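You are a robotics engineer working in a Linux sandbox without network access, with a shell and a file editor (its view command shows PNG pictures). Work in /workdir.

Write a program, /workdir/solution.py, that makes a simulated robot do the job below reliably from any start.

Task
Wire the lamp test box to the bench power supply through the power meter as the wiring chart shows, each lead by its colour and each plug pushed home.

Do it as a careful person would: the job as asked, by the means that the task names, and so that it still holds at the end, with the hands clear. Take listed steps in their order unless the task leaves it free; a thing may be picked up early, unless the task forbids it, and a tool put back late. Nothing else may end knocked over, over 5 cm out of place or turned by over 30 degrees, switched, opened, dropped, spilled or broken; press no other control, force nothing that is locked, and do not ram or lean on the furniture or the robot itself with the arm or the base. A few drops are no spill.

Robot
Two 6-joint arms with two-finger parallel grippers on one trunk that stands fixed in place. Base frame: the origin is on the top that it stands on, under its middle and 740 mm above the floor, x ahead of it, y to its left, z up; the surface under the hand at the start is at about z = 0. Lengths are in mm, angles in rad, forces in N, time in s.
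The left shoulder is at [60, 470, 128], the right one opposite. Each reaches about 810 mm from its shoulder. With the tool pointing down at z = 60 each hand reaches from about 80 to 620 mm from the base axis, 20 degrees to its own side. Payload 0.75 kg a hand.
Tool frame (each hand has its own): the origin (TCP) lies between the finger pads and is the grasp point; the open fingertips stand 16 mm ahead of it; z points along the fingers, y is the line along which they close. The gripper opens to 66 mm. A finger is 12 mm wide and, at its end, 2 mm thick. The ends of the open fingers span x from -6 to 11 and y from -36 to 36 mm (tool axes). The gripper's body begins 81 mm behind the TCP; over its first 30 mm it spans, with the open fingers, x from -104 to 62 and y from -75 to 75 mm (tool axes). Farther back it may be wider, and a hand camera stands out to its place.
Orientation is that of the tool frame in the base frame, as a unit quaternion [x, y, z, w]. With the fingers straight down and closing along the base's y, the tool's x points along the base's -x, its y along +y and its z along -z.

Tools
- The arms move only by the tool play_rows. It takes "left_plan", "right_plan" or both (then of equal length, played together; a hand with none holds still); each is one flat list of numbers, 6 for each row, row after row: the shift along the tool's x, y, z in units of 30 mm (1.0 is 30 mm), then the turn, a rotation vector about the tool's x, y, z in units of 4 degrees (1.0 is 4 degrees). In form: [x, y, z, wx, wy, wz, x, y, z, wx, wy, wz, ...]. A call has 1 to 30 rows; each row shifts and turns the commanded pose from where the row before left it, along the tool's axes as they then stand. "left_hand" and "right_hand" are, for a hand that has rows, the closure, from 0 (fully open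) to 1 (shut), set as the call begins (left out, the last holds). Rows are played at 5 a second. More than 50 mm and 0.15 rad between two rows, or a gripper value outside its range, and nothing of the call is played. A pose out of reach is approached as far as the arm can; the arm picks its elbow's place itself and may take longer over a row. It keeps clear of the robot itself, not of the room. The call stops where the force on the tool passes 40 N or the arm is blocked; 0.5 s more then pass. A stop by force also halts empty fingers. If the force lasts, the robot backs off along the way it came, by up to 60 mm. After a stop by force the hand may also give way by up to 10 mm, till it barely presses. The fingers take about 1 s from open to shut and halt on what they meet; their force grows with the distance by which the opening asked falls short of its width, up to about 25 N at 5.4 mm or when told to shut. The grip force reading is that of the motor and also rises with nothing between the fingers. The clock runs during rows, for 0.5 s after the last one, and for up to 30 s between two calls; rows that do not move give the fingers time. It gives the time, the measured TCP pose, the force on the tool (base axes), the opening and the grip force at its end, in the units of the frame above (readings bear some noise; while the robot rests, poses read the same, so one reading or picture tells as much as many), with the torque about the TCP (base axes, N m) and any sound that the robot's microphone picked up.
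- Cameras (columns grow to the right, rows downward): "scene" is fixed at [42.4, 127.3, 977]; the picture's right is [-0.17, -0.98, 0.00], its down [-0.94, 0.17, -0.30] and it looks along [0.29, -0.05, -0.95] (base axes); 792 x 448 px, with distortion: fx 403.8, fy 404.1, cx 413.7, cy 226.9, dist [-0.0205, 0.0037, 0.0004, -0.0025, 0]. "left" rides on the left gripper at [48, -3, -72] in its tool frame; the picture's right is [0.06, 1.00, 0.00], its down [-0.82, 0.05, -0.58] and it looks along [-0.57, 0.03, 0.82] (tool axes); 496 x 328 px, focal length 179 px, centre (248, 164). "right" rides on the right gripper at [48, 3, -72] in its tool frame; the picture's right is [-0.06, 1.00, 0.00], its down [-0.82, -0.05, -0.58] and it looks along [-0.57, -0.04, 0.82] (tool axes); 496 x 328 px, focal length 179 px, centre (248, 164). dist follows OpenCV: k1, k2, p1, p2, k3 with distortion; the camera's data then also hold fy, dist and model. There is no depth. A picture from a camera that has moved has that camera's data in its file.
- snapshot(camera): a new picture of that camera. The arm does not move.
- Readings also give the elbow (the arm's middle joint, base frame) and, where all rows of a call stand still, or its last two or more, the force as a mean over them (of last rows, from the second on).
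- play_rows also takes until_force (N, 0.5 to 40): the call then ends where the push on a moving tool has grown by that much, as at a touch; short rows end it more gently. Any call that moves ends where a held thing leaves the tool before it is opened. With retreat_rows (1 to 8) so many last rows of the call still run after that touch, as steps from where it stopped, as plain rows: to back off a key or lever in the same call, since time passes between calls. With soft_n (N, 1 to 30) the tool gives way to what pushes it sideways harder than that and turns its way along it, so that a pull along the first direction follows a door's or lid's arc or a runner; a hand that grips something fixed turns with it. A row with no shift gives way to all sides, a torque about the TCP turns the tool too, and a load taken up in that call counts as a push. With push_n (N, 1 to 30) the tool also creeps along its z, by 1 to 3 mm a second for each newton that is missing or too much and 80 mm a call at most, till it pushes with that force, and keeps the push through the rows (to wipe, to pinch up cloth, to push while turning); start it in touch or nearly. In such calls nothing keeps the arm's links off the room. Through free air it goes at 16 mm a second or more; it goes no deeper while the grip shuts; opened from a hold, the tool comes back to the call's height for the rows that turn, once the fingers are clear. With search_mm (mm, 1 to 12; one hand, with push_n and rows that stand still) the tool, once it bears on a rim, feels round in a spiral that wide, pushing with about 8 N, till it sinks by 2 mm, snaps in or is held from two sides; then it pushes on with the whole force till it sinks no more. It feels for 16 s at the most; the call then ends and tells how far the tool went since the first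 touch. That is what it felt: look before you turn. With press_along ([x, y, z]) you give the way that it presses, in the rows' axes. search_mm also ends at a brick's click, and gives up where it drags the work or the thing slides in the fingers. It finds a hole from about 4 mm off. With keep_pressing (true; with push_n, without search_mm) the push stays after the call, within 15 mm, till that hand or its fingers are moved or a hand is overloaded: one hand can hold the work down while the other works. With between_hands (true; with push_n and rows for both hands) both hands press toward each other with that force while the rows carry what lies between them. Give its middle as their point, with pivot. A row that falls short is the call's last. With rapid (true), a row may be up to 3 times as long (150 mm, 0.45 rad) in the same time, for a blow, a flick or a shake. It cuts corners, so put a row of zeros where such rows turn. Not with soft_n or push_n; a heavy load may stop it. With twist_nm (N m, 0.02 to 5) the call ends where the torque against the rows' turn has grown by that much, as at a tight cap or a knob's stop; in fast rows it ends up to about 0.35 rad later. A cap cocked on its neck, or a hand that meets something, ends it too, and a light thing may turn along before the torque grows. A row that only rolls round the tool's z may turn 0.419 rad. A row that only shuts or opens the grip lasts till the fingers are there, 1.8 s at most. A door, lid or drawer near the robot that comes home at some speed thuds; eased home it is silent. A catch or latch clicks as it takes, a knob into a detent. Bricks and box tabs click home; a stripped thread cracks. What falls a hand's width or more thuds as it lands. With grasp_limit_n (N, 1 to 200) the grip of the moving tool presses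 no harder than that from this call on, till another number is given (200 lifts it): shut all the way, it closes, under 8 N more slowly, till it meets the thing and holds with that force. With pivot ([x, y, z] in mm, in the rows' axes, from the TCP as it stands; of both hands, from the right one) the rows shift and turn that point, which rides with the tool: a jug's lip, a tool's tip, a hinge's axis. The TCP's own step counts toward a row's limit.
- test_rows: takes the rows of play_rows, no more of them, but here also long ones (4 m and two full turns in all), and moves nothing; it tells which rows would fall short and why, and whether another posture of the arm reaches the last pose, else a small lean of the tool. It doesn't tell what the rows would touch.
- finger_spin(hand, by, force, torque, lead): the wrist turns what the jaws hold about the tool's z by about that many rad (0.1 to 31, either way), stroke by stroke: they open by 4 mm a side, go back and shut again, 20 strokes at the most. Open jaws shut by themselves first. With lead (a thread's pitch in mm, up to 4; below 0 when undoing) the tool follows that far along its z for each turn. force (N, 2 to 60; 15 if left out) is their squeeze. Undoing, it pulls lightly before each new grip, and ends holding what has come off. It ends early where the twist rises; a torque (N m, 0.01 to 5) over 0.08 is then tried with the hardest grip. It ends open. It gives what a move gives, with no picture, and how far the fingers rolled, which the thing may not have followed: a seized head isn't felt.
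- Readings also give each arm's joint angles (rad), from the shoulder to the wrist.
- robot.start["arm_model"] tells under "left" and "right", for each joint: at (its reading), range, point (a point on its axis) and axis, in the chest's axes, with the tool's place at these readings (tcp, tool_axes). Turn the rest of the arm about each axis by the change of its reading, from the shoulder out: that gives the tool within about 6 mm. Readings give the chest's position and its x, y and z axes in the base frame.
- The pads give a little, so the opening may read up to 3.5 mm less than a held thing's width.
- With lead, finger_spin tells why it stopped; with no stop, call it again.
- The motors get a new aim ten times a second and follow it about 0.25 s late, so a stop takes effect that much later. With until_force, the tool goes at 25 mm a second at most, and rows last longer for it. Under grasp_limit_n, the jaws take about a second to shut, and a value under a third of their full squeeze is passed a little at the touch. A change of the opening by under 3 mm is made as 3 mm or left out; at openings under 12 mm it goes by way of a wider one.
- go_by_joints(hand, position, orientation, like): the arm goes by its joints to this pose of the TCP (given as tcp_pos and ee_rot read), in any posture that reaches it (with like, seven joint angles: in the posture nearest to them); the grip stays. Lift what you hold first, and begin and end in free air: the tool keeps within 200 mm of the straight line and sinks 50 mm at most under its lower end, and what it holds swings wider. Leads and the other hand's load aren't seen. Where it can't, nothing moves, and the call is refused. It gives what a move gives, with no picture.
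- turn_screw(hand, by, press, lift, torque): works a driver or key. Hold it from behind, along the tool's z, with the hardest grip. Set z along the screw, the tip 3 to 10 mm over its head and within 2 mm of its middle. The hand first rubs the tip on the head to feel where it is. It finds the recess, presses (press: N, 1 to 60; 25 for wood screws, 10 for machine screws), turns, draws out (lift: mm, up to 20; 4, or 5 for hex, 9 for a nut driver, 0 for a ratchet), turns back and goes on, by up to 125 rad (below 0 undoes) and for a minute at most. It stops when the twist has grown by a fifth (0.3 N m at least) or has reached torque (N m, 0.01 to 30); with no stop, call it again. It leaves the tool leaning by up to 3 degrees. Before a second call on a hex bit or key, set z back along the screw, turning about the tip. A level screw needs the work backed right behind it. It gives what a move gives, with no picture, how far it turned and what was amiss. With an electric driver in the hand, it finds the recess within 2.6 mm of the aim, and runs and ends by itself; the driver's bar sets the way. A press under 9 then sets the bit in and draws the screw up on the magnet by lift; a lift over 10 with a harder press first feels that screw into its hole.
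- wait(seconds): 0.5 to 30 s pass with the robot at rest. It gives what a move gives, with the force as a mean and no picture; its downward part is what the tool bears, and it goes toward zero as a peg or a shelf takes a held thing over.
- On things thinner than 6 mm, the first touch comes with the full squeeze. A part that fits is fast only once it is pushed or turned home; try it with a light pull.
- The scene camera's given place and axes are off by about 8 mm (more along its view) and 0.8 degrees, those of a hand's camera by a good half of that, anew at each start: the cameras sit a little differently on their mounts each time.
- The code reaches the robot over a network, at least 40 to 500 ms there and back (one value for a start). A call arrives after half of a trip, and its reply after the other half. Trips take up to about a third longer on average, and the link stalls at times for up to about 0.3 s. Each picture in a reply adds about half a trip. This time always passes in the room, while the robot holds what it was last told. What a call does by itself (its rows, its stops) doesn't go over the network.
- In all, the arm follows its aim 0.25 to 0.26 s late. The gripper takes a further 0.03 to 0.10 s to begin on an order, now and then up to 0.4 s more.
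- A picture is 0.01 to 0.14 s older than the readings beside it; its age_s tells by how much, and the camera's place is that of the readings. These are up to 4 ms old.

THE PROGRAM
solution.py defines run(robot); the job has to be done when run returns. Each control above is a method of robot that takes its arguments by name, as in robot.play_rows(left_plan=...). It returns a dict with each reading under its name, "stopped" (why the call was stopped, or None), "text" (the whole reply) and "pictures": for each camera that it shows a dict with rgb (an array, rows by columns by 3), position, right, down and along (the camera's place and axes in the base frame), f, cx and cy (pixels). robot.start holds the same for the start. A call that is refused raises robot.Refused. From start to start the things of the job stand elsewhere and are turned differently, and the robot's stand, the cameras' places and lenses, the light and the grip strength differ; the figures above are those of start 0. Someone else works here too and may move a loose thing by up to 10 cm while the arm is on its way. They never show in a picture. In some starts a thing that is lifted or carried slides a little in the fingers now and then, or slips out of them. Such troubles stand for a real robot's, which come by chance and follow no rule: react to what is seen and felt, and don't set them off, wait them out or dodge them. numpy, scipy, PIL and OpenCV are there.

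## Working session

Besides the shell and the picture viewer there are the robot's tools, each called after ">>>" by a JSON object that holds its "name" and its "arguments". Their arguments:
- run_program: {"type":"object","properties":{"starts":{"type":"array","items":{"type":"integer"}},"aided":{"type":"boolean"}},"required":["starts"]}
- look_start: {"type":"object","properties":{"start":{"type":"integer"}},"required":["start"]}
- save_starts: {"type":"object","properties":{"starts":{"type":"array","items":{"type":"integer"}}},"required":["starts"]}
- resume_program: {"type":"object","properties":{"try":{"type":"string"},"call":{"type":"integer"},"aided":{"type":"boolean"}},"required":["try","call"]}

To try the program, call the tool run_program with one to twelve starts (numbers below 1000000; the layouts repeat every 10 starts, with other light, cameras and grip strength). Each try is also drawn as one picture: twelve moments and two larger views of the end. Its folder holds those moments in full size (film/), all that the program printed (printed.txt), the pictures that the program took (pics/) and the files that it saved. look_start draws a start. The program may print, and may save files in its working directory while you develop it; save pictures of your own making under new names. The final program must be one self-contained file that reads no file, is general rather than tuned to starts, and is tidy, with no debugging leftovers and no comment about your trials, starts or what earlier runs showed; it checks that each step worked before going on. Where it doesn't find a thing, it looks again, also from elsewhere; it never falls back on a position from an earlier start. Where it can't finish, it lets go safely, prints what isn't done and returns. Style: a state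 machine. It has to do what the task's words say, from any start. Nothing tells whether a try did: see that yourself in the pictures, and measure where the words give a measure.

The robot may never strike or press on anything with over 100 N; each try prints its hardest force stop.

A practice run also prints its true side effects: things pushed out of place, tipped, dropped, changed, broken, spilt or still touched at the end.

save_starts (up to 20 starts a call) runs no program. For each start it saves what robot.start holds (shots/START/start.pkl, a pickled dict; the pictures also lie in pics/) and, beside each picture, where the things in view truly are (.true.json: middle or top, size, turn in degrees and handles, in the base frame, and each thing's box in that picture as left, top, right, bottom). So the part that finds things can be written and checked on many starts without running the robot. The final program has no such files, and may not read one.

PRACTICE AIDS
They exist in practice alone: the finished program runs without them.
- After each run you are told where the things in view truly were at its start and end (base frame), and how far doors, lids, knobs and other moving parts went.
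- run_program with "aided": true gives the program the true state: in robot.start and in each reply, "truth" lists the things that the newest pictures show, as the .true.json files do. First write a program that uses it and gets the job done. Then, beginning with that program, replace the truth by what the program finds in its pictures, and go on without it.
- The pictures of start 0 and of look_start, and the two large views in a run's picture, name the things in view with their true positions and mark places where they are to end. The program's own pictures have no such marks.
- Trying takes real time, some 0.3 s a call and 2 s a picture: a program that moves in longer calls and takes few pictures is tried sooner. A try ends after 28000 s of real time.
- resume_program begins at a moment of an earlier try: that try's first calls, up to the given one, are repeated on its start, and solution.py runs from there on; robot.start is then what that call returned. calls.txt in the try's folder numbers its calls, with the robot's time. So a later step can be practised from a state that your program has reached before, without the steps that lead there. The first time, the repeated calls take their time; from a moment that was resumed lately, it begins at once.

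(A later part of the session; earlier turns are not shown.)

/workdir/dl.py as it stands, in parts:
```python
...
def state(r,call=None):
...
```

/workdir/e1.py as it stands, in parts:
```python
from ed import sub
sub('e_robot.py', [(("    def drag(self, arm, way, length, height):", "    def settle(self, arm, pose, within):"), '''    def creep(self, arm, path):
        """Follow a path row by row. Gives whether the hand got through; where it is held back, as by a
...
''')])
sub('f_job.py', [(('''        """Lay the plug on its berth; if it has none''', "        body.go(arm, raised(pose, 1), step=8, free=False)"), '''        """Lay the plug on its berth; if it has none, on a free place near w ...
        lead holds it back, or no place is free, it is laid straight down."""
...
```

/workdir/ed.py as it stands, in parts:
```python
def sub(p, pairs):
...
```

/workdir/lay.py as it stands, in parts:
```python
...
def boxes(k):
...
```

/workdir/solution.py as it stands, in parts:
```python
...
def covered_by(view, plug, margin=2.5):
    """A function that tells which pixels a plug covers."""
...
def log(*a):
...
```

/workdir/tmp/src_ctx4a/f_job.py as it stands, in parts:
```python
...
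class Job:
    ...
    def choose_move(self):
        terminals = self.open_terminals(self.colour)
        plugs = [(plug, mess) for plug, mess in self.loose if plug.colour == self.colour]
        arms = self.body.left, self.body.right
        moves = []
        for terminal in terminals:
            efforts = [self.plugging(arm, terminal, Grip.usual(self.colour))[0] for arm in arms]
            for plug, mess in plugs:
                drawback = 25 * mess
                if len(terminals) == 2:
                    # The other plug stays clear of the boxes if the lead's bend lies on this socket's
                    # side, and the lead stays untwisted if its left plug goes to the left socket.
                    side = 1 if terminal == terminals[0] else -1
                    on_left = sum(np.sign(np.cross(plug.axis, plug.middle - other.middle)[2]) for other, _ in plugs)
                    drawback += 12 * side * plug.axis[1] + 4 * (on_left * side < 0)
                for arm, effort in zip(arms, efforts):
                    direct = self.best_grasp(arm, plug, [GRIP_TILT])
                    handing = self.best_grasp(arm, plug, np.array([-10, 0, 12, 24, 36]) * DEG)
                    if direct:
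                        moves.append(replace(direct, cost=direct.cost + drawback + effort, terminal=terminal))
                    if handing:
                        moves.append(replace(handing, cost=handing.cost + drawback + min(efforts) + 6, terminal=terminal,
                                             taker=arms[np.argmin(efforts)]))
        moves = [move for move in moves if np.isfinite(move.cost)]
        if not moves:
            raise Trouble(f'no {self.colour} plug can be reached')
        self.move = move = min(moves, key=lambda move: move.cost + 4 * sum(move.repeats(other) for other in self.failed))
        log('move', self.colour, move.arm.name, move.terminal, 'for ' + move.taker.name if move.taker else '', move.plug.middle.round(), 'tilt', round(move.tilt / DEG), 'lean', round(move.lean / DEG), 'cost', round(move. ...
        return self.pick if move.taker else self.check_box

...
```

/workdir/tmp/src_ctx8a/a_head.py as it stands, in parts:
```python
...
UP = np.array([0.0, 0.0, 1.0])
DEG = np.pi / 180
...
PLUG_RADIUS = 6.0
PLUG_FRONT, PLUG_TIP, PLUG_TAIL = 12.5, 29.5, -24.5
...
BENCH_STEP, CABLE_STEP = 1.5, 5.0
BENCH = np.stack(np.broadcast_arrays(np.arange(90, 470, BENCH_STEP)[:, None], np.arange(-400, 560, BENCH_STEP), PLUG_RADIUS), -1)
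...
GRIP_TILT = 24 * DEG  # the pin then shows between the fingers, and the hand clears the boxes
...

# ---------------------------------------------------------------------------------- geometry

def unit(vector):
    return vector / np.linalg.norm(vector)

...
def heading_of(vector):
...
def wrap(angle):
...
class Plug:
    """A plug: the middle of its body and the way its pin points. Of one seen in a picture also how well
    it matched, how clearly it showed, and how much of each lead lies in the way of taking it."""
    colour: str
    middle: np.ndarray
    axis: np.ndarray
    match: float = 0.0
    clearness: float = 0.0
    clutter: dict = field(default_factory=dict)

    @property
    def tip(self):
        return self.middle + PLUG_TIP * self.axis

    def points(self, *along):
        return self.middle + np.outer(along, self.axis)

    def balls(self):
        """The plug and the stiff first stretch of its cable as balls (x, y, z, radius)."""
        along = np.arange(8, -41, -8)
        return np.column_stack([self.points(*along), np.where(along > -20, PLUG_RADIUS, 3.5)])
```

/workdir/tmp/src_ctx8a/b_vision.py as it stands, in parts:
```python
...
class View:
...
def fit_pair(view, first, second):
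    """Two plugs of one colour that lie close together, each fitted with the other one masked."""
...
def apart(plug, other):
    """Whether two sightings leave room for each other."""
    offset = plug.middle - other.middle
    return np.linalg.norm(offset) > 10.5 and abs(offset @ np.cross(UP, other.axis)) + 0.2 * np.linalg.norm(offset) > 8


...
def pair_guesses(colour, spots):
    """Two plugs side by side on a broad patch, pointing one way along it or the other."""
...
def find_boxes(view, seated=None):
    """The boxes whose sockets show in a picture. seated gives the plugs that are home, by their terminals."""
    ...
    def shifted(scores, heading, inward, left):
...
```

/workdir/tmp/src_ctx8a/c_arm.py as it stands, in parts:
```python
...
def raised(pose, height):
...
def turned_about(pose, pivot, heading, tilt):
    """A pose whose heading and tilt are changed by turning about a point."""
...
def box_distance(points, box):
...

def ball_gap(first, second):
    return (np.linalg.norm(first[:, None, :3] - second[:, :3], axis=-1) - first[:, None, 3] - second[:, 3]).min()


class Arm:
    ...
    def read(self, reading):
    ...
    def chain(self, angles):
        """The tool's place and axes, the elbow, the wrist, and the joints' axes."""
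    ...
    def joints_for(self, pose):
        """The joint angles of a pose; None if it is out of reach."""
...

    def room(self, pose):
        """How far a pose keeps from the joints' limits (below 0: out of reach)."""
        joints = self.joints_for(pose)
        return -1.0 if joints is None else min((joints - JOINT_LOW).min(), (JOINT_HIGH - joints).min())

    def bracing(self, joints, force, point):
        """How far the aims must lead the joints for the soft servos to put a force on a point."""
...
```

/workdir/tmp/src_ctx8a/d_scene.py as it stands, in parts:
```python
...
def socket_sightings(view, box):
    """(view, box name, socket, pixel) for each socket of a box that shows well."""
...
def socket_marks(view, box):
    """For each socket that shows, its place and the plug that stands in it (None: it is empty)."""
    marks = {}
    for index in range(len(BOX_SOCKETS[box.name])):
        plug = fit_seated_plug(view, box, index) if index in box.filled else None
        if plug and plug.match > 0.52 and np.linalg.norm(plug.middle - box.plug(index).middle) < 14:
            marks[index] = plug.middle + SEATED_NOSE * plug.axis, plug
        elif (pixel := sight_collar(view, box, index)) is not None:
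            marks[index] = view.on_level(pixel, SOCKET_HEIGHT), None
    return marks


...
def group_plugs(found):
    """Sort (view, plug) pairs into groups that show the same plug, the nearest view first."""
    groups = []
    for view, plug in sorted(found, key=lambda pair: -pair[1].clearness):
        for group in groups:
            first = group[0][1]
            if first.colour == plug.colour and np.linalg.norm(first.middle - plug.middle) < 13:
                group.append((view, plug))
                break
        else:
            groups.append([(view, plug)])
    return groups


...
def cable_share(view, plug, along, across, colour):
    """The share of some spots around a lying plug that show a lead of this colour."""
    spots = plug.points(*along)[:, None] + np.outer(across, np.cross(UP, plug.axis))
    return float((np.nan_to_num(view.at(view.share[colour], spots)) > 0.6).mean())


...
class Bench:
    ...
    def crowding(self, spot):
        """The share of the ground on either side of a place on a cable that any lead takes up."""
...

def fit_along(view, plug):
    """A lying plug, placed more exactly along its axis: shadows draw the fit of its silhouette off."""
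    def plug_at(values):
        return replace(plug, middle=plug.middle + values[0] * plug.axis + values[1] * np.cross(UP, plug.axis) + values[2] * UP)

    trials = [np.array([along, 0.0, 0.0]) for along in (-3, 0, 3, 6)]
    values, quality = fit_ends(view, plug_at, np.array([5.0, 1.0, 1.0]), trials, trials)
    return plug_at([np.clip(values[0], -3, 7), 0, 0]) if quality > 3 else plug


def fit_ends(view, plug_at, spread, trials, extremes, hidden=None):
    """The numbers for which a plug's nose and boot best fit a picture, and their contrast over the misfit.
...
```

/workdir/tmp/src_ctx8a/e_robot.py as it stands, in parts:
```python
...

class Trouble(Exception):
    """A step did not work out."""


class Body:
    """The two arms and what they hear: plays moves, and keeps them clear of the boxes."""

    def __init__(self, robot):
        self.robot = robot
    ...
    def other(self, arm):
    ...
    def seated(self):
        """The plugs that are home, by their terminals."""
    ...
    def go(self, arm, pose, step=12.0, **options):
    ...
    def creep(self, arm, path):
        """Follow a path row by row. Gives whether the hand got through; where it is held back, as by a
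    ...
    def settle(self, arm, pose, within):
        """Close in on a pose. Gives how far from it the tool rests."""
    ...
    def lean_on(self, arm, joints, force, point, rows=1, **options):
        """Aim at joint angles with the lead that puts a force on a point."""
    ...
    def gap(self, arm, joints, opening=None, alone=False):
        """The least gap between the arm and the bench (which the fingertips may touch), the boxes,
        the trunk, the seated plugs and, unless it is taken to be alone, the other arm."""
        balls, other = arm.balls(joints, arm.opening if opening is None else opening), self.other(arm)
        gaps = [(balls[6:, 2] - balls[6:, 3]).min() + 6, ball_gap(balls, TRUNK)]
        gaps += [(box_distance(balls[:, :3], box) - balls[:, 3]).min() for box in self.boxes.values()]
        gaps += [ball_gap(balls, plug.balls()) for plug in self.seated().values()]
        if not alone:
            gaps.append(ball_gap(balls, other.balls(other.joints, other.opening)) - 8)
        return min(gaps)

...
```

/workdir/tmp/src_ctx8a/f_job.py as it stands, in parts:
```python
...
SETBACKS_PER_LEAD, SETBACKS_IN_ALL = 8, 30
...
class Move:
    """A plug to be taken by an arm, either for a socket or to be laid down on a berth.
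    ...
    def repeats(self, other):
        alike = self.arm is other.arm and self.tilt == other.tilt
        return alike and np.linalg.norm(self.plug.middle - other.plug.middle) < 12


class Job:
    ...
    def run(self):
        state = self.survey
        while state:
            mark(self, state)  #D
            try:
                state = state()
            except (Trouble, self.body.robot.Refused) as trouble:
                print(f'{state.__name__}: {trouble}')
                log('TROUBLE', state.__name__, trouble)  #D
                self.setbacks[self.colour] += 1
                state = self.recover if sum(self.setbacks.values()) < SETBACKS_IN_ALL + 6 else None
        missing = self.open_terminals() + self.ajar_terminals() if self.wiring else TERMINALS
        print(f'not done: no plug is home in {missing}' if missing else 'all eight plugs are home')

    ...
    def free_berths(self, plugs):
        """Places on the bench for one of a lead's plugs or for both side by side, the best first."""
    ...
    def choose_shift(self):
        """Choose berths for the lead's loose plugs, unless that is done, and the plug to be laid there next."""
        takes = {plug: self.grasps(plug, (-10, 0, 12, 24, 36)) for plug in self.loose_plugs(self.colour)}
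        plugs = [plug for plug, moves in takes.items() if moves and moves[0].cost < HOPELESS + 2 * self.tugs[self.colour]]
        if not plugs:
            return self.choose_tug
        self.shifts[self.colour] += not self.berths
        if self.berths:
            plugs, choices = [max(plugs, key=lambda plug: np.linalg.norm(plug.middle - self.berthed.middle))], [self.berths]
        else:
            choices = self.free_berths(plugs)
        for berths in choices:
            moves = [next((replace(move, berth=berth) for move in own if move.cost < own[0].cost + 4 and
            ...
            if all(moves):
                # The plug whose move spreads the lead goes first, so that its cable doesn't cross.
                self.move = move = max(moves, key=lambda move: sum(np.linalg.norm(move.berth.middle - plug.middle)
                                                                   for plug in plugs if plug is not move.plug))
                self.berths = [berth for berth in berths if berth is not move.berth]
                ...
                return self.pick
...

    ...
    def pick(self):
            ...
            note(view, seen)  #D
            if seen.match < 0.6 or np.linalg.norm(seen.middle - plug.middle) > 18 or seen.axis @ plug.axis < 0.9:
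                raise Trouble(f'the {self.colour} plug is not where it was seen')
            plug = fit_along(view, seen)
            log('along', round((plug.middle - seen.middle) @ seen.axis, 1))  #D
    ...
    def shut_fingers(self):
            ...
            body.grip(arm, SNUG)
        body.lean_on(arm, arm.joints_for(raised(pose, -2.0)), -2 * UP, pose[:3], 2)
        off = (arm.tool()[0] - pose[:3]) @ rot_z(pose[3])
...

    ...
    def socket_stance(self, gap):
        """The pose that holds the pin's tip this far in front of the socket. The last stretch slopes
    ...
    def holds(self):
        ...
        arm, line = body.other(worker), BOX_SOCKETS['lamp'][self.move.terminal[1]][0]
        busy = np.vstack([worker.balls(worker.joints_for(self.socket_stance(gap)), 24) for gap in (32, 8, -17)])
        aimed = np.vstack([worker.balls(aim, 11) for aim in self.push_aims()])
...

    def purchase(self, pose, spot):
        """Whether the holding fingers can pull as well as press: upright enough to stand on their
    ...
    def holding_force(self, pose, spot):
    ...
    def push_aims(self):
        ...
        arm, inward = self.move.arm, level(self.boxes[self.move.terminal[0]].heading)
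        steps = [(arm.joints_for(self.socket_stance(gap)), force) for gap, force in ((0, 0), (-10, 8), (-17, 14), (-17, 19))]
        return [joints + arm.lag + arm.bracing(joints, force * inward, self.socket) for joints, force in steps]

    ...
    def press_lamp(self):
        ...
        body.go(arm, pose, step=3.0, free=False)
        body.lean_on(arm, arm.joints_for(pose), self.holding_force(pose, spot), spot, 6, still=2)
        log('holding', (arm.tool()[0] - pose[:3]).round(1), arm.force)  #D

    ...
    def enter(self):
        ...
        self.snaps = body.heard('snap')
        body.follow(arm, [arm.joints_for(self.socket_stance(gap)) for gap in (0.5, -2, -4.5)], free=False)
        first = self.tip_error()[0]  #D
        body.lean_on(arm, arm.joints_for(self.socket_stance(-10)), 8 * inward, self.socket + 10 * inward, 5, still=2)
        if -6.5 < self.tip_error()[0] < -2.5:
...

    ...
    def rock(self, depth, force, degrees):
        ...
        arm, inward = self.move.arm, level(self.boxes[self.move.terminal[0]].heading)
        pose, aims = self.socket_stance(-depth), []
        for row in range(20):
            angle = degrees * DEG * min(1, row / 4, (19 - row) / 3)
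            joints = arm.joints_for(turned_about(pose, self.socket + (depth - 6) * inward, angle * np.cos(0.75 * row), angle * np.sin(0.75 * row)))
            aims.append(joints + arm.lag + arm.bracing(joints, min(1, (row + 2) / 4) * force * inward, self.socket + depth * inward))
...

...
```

```bash
cd /workdir && python - <<'E'
from ed import sub
sub('d_scene.py',[
('''def fit_along(view, plug):
''','''def fit_along(view, plug, neighbour=None):
'''),
('np.array([5.0, 1.0, 1.0]), trials, trials)','np.array([5.0, 1.0, 1.0]), trials, trials, neighbour and covered_by(view, neighbour, 1.5))'),
])
sub('e_robot.py',[
('''class Trouble(Exception):
    """A step did not work out."""


''',''),
])
sub('a_head.py',[
('''

# ---------------------------------------------------------------------------------- geometry
''','''

class Trouble(Exception):
    """A step did not work out."""


# ---------------------------------------------------------------------------------- geometry
'''),
])
sub('c_arm.py',[
('''    def room(self, pose):
''','''    def reach(self, pose):
        """The joint angles of a pose that the step in hand cannot do without."""
        joints = self.joints_for(pose)
        if joints is None:
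            raise Trouble(f'the {self.name} hand cannot reach its place')
        return joints

    def room(self, pose):
'''),
])
sub('f_job.py',[
('plug = fit_along(view, seen)','plug = fit_along(view, seen, twin)'),
('body.lean_on(arm, arm.joints_for(raised(pose, -2.0))','body.lean_on(arm, arm.reach(raised(pose, -2.0))'),
('worker.balls(worker.joints_for(self.socket_stance(gap)), 24)','worker.balls(worker.reach(self.socket_stance(gap)), 24)'),
('steps = [(arm.joints_for(self.socket_stance(gap)), force)','steps = [(arm.reach(self.socket_stance(gap)), force)'),
('body.lean_on(arm, arm.joints_for(pose), self.holding_force','body.lean_on(arm, arm.reach(pose), self.holding_force'),
('[arm.joints_for(self.socket_stance(gap)) for gap in (0.5, -2, -4.5)]','[arm.reach(self.socket_stance(gap)) for gap in (0.5, -2, -4.5)]'),
('body.lean_on(arm, arm.joints_for(self.socket_stance(-10))','body.lean_on(arm, arm.reach(self.socket_stance(-10))'),
('joints = arm.joints_for(turned_about(','joints = arm.reach(turned_about('),
('''            except (Trouble, self.body.robot.Refused) as trouble:
''','''            except Exception as trouble:  # whatever it is, the hands have to let go and get clear
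'''),
('''                log('TROUBLE', state.__name__, trouble)  #D
''','''                log('TROUBLE', state.__name__, trouble, '' if isinstance(trouble, Trouble) else traceback.format_exc())  #D
'''),
])
E
python build.py final; python -m pyflakes solution.py 2>&1 | head; python -m pycodestyle --max-line-length=160 solution.py 2>&1 | head -5; which pylint ruff flake8
cat > tidy.py <<'E'
import ast,re,collections
src=open('solution.py').read(); T=ast.parse(src)
words=collections.Counter(re.findall(r'[A-Za-z_][A-Za-z_0-9]*',src))
loads=collections.Counter()
for n in ast.walk(T):
    if isinstance(n,ast.Name) and isinstance(n.ctx,ast.Load): loads[n.id]+=1
    if isinstance(n,ast.Attribute) and isinstance(n.ctx,ast.Load): loads[n.attr]+=1
for n in ast.walk(T):
    if isinstance(n,(ast.FunctionDef,ast.ClassDef)) and not loads[n.name] and not n.name.startswith('__'): print('unused def',n.name)
    if isinstance(n,ast.Attribute) and isinstance(n.ctx,ast.Store) and not loads[n.attr]: print('unused attr',n.attr,n.lineno)
    if isinstance(n,ast.alias) and not loads[(n.asname or n.name)]: print('unused import',n.name)
for n in T.body:
    if isinstance(n,ast.Assign):
        for t in ast.walk(n):
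            if isinstance(t,ast.Name) and isinstance(t.ctx,ast.Store) and not loads[t.id]: print('unused global',t.id)
import builtins
G={t.id for n in T.body if isinstance(n,ast.Assign) for t in ast.walk(n) if isinstance(t,ast.Name)}|{n.name for n in T.body if isinstance(n,(ast.FunctionDef,ast.ClassDef))}|{a.asname or a.name for n in T.body if isinstance(n,(ast.Import,ast.ImportFrom)) for a in n.names}|set(dir(builtins))
def top(ns):
    for n in ns:
        if isinstance(n,ast.FunctionDef): yield n
        elif isinstance(n,ast.ClassDef): yield from top(n.body)
for f in top(T.body):
    st={t.id for t in ast.walk(f) if isinstance(t,ast.Name) and isinstance(t.ctx,ast.Store)}|{a.arg for a in ast.walk(f) if isinstance(a,ast.arg)}|{g.name for g in ast.walk(f) if isinstance(g,ast.FunctionDef) and g is not f}|{h.name for h in ast.walk(f) if isinstance(h,ast.ExceptHandler)}
    ld={t.id for t in ast.walk(f) if isinstance(t,ast.Name) and isinstance(t.ctx,ast.Load)}
    if st-ld-{'_','self','cls',None}: print('unused local',f.name,st-ld-{'_','self','cls'})
    if ld-st-G: print('undefined',f.name,ld-st-G)
L=src.splitlines(); print(len(L),'lines; longer than 120:',sum(len(l)>120 for l in L),'130:',sum(len(l)>130 for l in L),'140:',sum(len(l)>140 for l in L),'max',max(map(len,L)))
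for i,l in enumerate(L,1):
    if re.search(r'\b(log|note|dump|trace|mark)\(|#D|truth|open\(|pickle',l): print(i,l)
E
python tidy.py
```

```text
2124 lines
python3.13: No module named pyflakes
python3.13: No module named pycodestyle
2124 lines; longer than 120: 56 130: 18 140: 4 max 147
914     def note(self, view, plugs):
1372             self.bench.note(view, found[view])
1439                 self.bench.note(view, self.bench.plugs_in(view))which: no pylint in (/usr/local/sbin:/usr/local/bin:/usr/sbin:/usr/bin:/sbin:/bin)
which: no ruff in (/usr/local/sbin:/usr/local/bin:/usr/sbin:/usr/bin:/sbin:/bin)
which: no flake8 in (/usr/local/sbin:/usr/local/bin:/usr/sbin:/usr/bin:/sbin:/bin)
```

```bash
cd /workdir && grep -n '.\{127,\}' src/[a-y]_*.py | grep -v '#D$' | cut -c1-190
```

```text
src/a_head.py:37:BENCH = np.stack(np.broadcast_arrays(np.arange(90, 470, BENCH_STEP)[:, None], np.arange(-400, 560, BENCH_STEP), PLUG_RADIUS), -1)
src/b_vision.py:252:                pairs = [fit_pair(view, *pair) for pair in (*itertools.product(guesses[:2], guesses[2:4]), *pair_guesses(colour, spots))]
src/b_vision.py:352:                    body = [shifted(bodies[seated[name, index].colour], heading, inward, offset) for inward in (-10, -22, -32)]
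src/d_scene.py:176:        ground = np.all([np.linalg.norm((BENCH - arm.shoulder)[..., :2], axis=-1) > 125 for arm in (self.body.left, self.body.right)], 0)
src/d_scene.py:203:            still_there = [plug for plug in self.loose[colour] if not view.at(view.share[colour], plug.points(-8, 0, 8)).max() < 0.3]
src/d_scene.py:222:        arcs = plug.points(PLUG_TAIL) + shift[..., None] * np.cross(UP, plug.axis) - CABLE_STEP * np.cumsum(level(headings), 1)
src/d_scene.py:230:        beside = spot.points(*range(-8, 9, 2))[:, None] + np.outer([-14, -12, -10, -8, -6, 6, 8, 10, 12, 14], np.cross(UP, spot.axis))
src/d_scene.py:283:        return replace(plug, middle=plug.middle + values[0] * plug.axis + values[1] * np.cross(UP, plug.axis) + values[2] * UP)
src/d_scene.py:286:    values, quality = fit_ends(view, plug_at, np.array([5.0, 1.0, 1.0]), trials, trials, neighbour and covered_by(view, neighbour, 1.5))
src/e_robot.py:122:        clear = list(itertools.takewhile(lambda pose: arm.room(pose) > 0 and self.gap(arm, arm.joints_for(pose)) > least, poses))
src/e_robot.py:172:            corners = [start] + [via for via in vias if np.abs(via - start).max() > 1 and np.abs(via - goal).max() > 1] + [goal]
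src/f_job.py:126:            sockets += [s for view, box in own if np.linalg.norm(box.foot - middle.foot) < 45 for s in socket_sightings(view, box)]
src/f_job.py:181:            others = [replace(found, filled=box.filled, ajar=box.ajar) for found in find_boxes(view, self.body.seated()) if found.name == box.name]
src/f_job.py:282:                cost = (lean / (12 * DEG)) ** 2 + max(9 - gap, 0) ** 2 / 10 + 20 * max(0.15 - room, 0) + abs(tilt - GRIP_TILT) / (15 * DEG)
src/f_job.py:382:            costs += np.min([self.sweeping(terminal, axes, middles[:, index - 1], 135) for index, terminal in enumerate(terminals)], 0)
src/f_job.py:385:        costs += np.abs(wrap(headings - heading_of(sum(plug.axis for plug in plugs)))) + np.abs(ys - sockets[:, 1].mean()) / 150
src/f_job.py:438:                risk = 60 * self.bench.crowding(spot) + max(26 - np.linalg.norm((hanging - spot.middle)[:, :2], axis=1).min(), 0)
src/f_job.py:462:        twin = next((other for other in self.loose_plugs(self.colour) if 10 < np.linalg.norm(other.middle - plug.middle) < 26), None)
src/f_job.py:467:                seen = min(self.bench.plugs_in(view, [self.colour]), key=lambda other: np.linalg.norm(other.middle - plug.middle), default=seen)
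src/f_job.py:475:            pose = self.grasp_stance(plug, move.tilt, move.lean) + np.r_[np.cross(UP, plug.axis) * (left - right) / 2, 0, 0, 0]
src/f_job.py:476:            if body.go(arm, raised(pose, height), until_force=18, closure=1 - (left + right - 2) / 66 if height > 10 else None) or \
src/f_job.py:536:        self.bench.loose[self.colour] = [other for other in self.bench.loose[self.colour] if np.linalg.norm(other.middle - plug.middle) > 10]
src/f_job.py:575:        for berth in itertools.chain([move.berth] if move.berth else [], (berths[0] for berths in self.free_berths([move.plug]))):
src/f_job.py:674:                    gap = min(ball_gap(balls, busy), *[(box_distance(balls[:, :3], box) - balls[:, 3]).min() + 12 for box in others])
src/f_job.py:677:                        overlap = -ball_gap(arm.balls(joints + arm.bracing(joints, self.holding_force(pose, spot), spot), 0), aimed)
src/f_job.py:678:                        cost = (left - line) + max(30 - gap, 0) + 0.6 * max(overlap - 8, 0) + 8 * (not self.purchase(pose, spot))
src/f_job.py:800:            joints = arm.reach(turned_about(pose, self.socket + (depth - 6) * inward, angle * np.cos(0.75 * row), angle * np.sin(0.75 * row)))
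src/f_job.py:801:            aims.append(joints + arm.lag + arm.bracing(joints, min(1, (row + 2) / 4) * force * inward, self.socket + depth * inward))
src/f_job.py:849:        """Back away from what went wrong. A plug that is still in the hand is laid down, or left in the socket that holds it."""
src/f_job.py:915:        return self.next_lead if any(self.setbacks[self.wiring[terminal]] < SETBACKS_PER_LEAD for terminal in left) else self.clear_hands
```

```bash
cd /workdir && python - <<'E'
from ed import sub
sub('a_head.py',[
("np.arange(-400, 560, BENCH_STEP), PLUG_RADIUS), -1)","np.arange(-400, 560, BENCH_STEP),\n                                     PLUG_RADIUS), -1)"),
])
sub('b_vision.py',[
("""                pairs = [fit_pair(view, *pair) for pair in (*itertools.product(guesses[:2], guesses[2:4]), *pair_guesses(colour, spots))]
""","""                pairs = [*itertools.product(guesses[:2], guesses[2:4]), *pair_guesses(colour, spots)]
                pairs = [fit_pair(view, *pair) for pair in pairs]
"""),
("""                    body = [shifted(bodies[seated[name, index].colour], heading, inward, offset) for inward in (-10, -22, -32)]
""","""                    share = bodies[seated[name, index].colour]
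                    body = [shifted(share, heading, inward, offset) for inward in (-10, -22, -32)]
"""),
])
sub('d_scene.py',[
("""        ground = np.all([np.linalg.norm((BENCH - arm.shoulder)[..., :2], axis=-1) > 125 for arm in (self.body.left, self.body.right)], 0)
""","""        arms = self.body.left, self.body.right
        ground = np.all([np.linalg.norm((BENCH - arm.shoulder)[..., :2], axis=-1) > 125 for arm in arms], 0)
"""),
("""            still_there = [plug for plug in self.loose[colour] if not view""","""            still_there = [plug for plug in self.loose[colour]
                           if not view"""),
("""        arcs = plug.points(PLUG_TAIL) + shift[..., None] * np.cross(UP, plug.axis) - CABLE_STEP""","""        arcs = plug.points(PLUG_TAIL) + shift[..., None] * plug.left - CABLE_STEP"""),
("8, 10, 12, 14], np.cross(UP, spot.axis))","8, 10, 12, 14], spot.left)"),
("values[1] * np.cross(UP, plug.axis) + values[2] * UP)","values[1] * plug.left + values[2] * UP)"),
("np.outer(across, np.cross(UP, plug.axis))","np.outer(across, plug.left)"),
("""    values, quality = fit_ends(view, plug_at, np.array([5.0, 1.0, 1.0]), trials, trials, neighbour and covered_by(view, neighbour, 1.5))
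""","""    hidden = neighbour and covered_by(view, neighbour, 1.5)
    values, quality = fit_ends(view, plug_at, np.array([5.0, 1.0, 1.0]), trials, trials, hidden)
"""),
])
sub('a_head.py',[
("""    def points(self, *along):
""","""    @property
    def left(self):
        return np.cross(UP, self.axis)

    def points(self, *along):
"""),
("""    def points(self, *along):
        return self.middle + np.outer(along, self.axis)
""","""    def points(self, *along):
        return self.middle + np.outer(along, self.axis)

    def distance(self, other):
        return np.linalg.norm(self.middle - other.middle)
"""),
])
sub('b_vision.py',[("abs(offset @ np.cross(UP, other.axis))","abs(offset @ other.left)")])
sub('d_scene.py',[("np.linalg.norm(first.middle - plug.middle) < 13","first.distance(plug) < 13"),
("np.linalg.norm(plug.middle - box.plug(index).middle) < 14","plug.distance(box.plug(index)) < 14")])
sub('e_robot.py',[
("""        clear = list(itertools.takewhile(lambda pose: arm.room(pose) > 0 and self.gap(arm, arm.joints_for(pose)) > least, poses))
        return self.creep(arm, map(arm.joints_for, clear)) and len(clear) == len(poses)
""","""        clear = list(itertools.takewhile(lambda pose: arm.room(pose) > 0 and self.gap(arm, arm.reach(pose)) > least, poses))
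        return self.creep(arm, map(arm.reach, clear)) and len(clear) == len(poses)
"""),
("""            corners = [start] + [via for via in vias if np.abs(via - start).max() > 1 and np.abs(via - goal).max() > 1] + [goal]
""","""            corners = [start, *(via for via in vias if np.abs(via - [start, goal]).max(1).min() > 1), goal]
"""),
])
sub('f_job.py',[
("""            sockets += [s for view, box in own if np.linalg.norm(box.foot - middle.foot) < 45 for s in socket_sightings(view, box)]
""","""            sockets += [sighting for view, box in own if np.linalg.norm(box.foot - middle.foot) < 45
                        for sighting in socket_sightings(view, box)]
"""),
("""ajar=box.ajar) for found in find_boxes(""","""ajar=box.ajar)
                      for found in find_boxes("""),
("""                cost = (lean / (12 * DEG)) ** 2 + max(9 - gap, 0) ** 2 / 10 + 20 * max(0.15 - room, 0) + abs(tilt - GRIP_TILT) / (15 * DEG)
                moves.append(Move(arm, plug, tilt, lean, cost))
""","""                slant = (lean / (12 * DEG)) ** 2 + abs(tilt - GRIP_TILT) / (15 * DEG)
                tightness = max(9 - gap, 0) ** 2 / 10 + 20 * max(0.15 - room, 0)
                moves.append(Move(arm, plug, tilt, lean, slant + tightness))
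"""),
("middles[:, index - 1], 135) for index","middles[:, index - 1], 135)\n                             for index"),
("""        costs += np.abs(wrap(headings - heading_of(sum(plug.axis for plug in plugs)))) + np.abs(ys - sockets[:, 1].mean()) / 150
""","""        costs += np.abs(wrap(headings - heading_of(sum(plug.axis for plug in plugs))))
        costs += np.abs(ys - sockets[:, 1].mean()) / 150
"""),
("""                risk = 60 * self.bench.crowding(spot) + max(26 - np.linalg.norm((hanging - spot.middle)[:, :2], axis=1).min(), 0)
""","""                headroom = np.linalg.norm((hanging - spot.middle)[:, :2], axis=1).min()
                risk = 60 * self.bench.crowding(spot) + max(26 - headroom, 0)
"""),
("if 10 < np.linalg.norm(other.middle - plug.middle) < 26), None)","if 10 < plug.distance(other) < 26), None)"),
("key=lambda other: np.linalg.norm(other.middle - plug.middle), default=seen)","key=plug.distance, default=seen)"),
("np.linalg.norm(seen.middle - plug.middle) > 18","seen.distance(plug) > 18"),
("np.r_[np.cross(UP, plug.axis) * (left - right) / 2, 0, 0, 0]","np.r_[plug.left * (left - right) / 2, 0, 0, 0]"),
("""            if body.go(arm, raised(pose, height), until_force=18, closure=1 - (left + right - 2) / 66 if height > 10 else None) or \\
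                    body.settle(arm, raised(pose, height), 6.0 if height > 10 else min(left, right) / 4) > 7:
""","""            closure, within = (1 - (left + right - 2) / 66, 6.0) if height > 10 else (None, min(left, right) / 4)
            if body.go(arm, raised(pose, height), until_force=18, closure=closure) or \\
                    body.settle(arm, raised(pose, height), within) > 7:
"""),
("if np.linalg.norm(other.middle - plug.middle) > 10]","if plug.distance(other) > 10]"),
("np.linalg.norm(self.plug.middle - other.plug.middle) < 12","self.plug.distance(other.plug) < 12"),
("key=lambda plug: np.linalg.norm(plug.middle - self.berthed.middle))","key=self.berthed.distance)"),
("""sum(np.linalg.norm(move.berth.middle - plug.middle)
                                                                   for plug in plugs if plug is not move.plug))""",
"""sum(move.berth.distance(plug)
                                                                   for plug in plugs if plug is not move.plug))"""),
("""        for berth in itertools.chain([move.berth] if move.berth else [], (berths[0] for berths in self.free_berths([move.plug]))):
""","""        spare = (berths[0] for berths in self.free_berths([move.plug]))
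        for berth in itertools.chain([move.berth] if move.berth else [], spare):
"""),
("""                    gap = min(ball_gap(balls, busy), *[(box_distance(balls[:, :3], box) - balls[:, 3]).min() + 12 for box in others])
""","""                    gap = min(ball_gap(balls, busy), *[box_gap(balls, box) + 12 for box in others])
"""),
("""                        overlap = -ball_gap(arm.balls(joints + arm.bracing(joints, self.holding_force(pose, spot), spot), 0), aimed)
                        cost = (left - line) + max(30 - gap, 0) + 0.6 * max(overlap - 8, 0) + 8 * (not self.purchase(pose, spot))
                        choices.append((cost + 150 * max(0.2 - room, 0) + 10 * (angles[1] + abs(angles[2])), pose, spot))
""","""                        aim = joints + arm.bracing(joints, self.holding_force(pose, spot), spot)
                        overlap = -ball_gap(arm.balls(aim, 0), aimed)
                        tightness = max(30 - gap, 0) + 0.6 * max(overlap - 8, 0) + 150 * max(0.2 - room, 0)
                        slant = 8 * (not self.purchase(pose, spot)) + 10 * (angles[1] + abs(angles[2]))
                        choices.append((left - line + tightness + slant, pose, spot))
"""),
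("""            joints = arm.reach(turned_about(pose, self.socket + (depth - 6) * inward, angle * np.cos(0.75 * row), angle * np.sin(0.75 * row)))
            aims.append(joints + arm.lag + arm.bracing(joints, min(1, (row + 2) / 4) * force * inward, self.socket + depth * inward))
""","""            joints = arm.reach(turned_about(pose, tip - 6 * inward, angle * np.cos(0.75 * row), angle * np.sin(0.75 * row)))
            aims.append(joints + arm.lag + arm.bracing(joints, min(1, (row + 2) / 4) * force * inward, tip))
"""),
("        pose, aims = self.socket_stance(-depth), []\n","        pose, tip, aims = self.socket_stance(-depth), self.socket + depth * inward, []\n"),
('''        """Back away from what went wrong. A plug that is still in the hand is laid down, or left in the socket that holds it."""
''','''        """Back away from what went wrong. A plug that is still in the hand is laid down, or left in the
        socket that holds it."""
'''),
("""        return self.next_lead if any(self.setbacks[self.wiring[terminal]] < SETBACKS_PER_LEAD for terminal in left) else self.clear_hands
""","""        hopeful = any(self.setbacks[self.wiring[terminal]] < SETBACKS_PER_LEAD for terminal in left)
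        return self.next_lead if hopeful else self.clear_hands
"""),
])
sub('c_arm.py',[
("""def ball_gap(first, second):
""","""def box_gap(balls, box):
    return (box_distance(balls[:, :3], box) - balls[:, 3]).min()


def ball_gap(first, second):
"""),
])
sub('e_robot.py',[("gaps += [(box_distance(balls[:, :3], box) - balls[:, 3]).min() for box in self.boxes.values()]","gaps += [box_gap(balls, box) for box in self.boxes.values()]")])
E
python build.py final; python tidy.py; cp -r src tmp/src_ctx8b; cp solution.py tmp/final_8b.py; tail -30 solution.py
```

```text
2153 lines
2153 lines; longer than 120: 26 130: 0 140: 0 max 126
929     def note(self, view, plugs):
1390             self.bench.note(view, found[view])
1458                 self.bench.note(view, self.bench.plugs_in(view))
        position, axes = arm.tool()
        self.grip = replace(grip, middle=(nose - PLUG_FRONT * inward - position) @ axes * [1, 0, 1])
        self.socket, self.snaps, self.barred = box.socket(index), body.heard('snap'), []
        return self.hold_lamp if name == 'lamp' else self.push_home

    def check_work(self):
        """See that every plug still stands in its socket. After a pop, one that stands out is not home."""
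        body, wanted = self.body, len(self.open_terminals())
        popped, self.pops = body.heard('pop') > self.pops, body.heard('pop')
        standing_out = {}
        for box in self.boxes.values():
            if box.filled:
                for index, (place, plug) in self.find_box(box, body.right if box.name == 'lamp' else body.left).items():
                    if plug and index not in box.ajar:
                        standing_out[box.name, index] = (box.socket(index) - place) @ level(box.heading)
        terminal = max(standing_out, key=standing_out.get, default=None)
        if popped and len(self.open_terminals()) == wanted and terminal and standing_out[terminal] > 2:
            self.boxes[terminal[0]].ajar.add(terminal[1])
        left = self.open_terminals() + self.ajar_terminals()
        hopeful = any(self.setbacks[self.wiring[terminal]] < SETBACKS_PER_LEAD for terminal in left)
        return self.next_lead if hopeful else self.clear_hands

    def clear_hands(self):
        for arm in (self.body.left, self.body.right):
            self.body.park(arm)
        return None


def run(robot):
    Job(robot).run()
```

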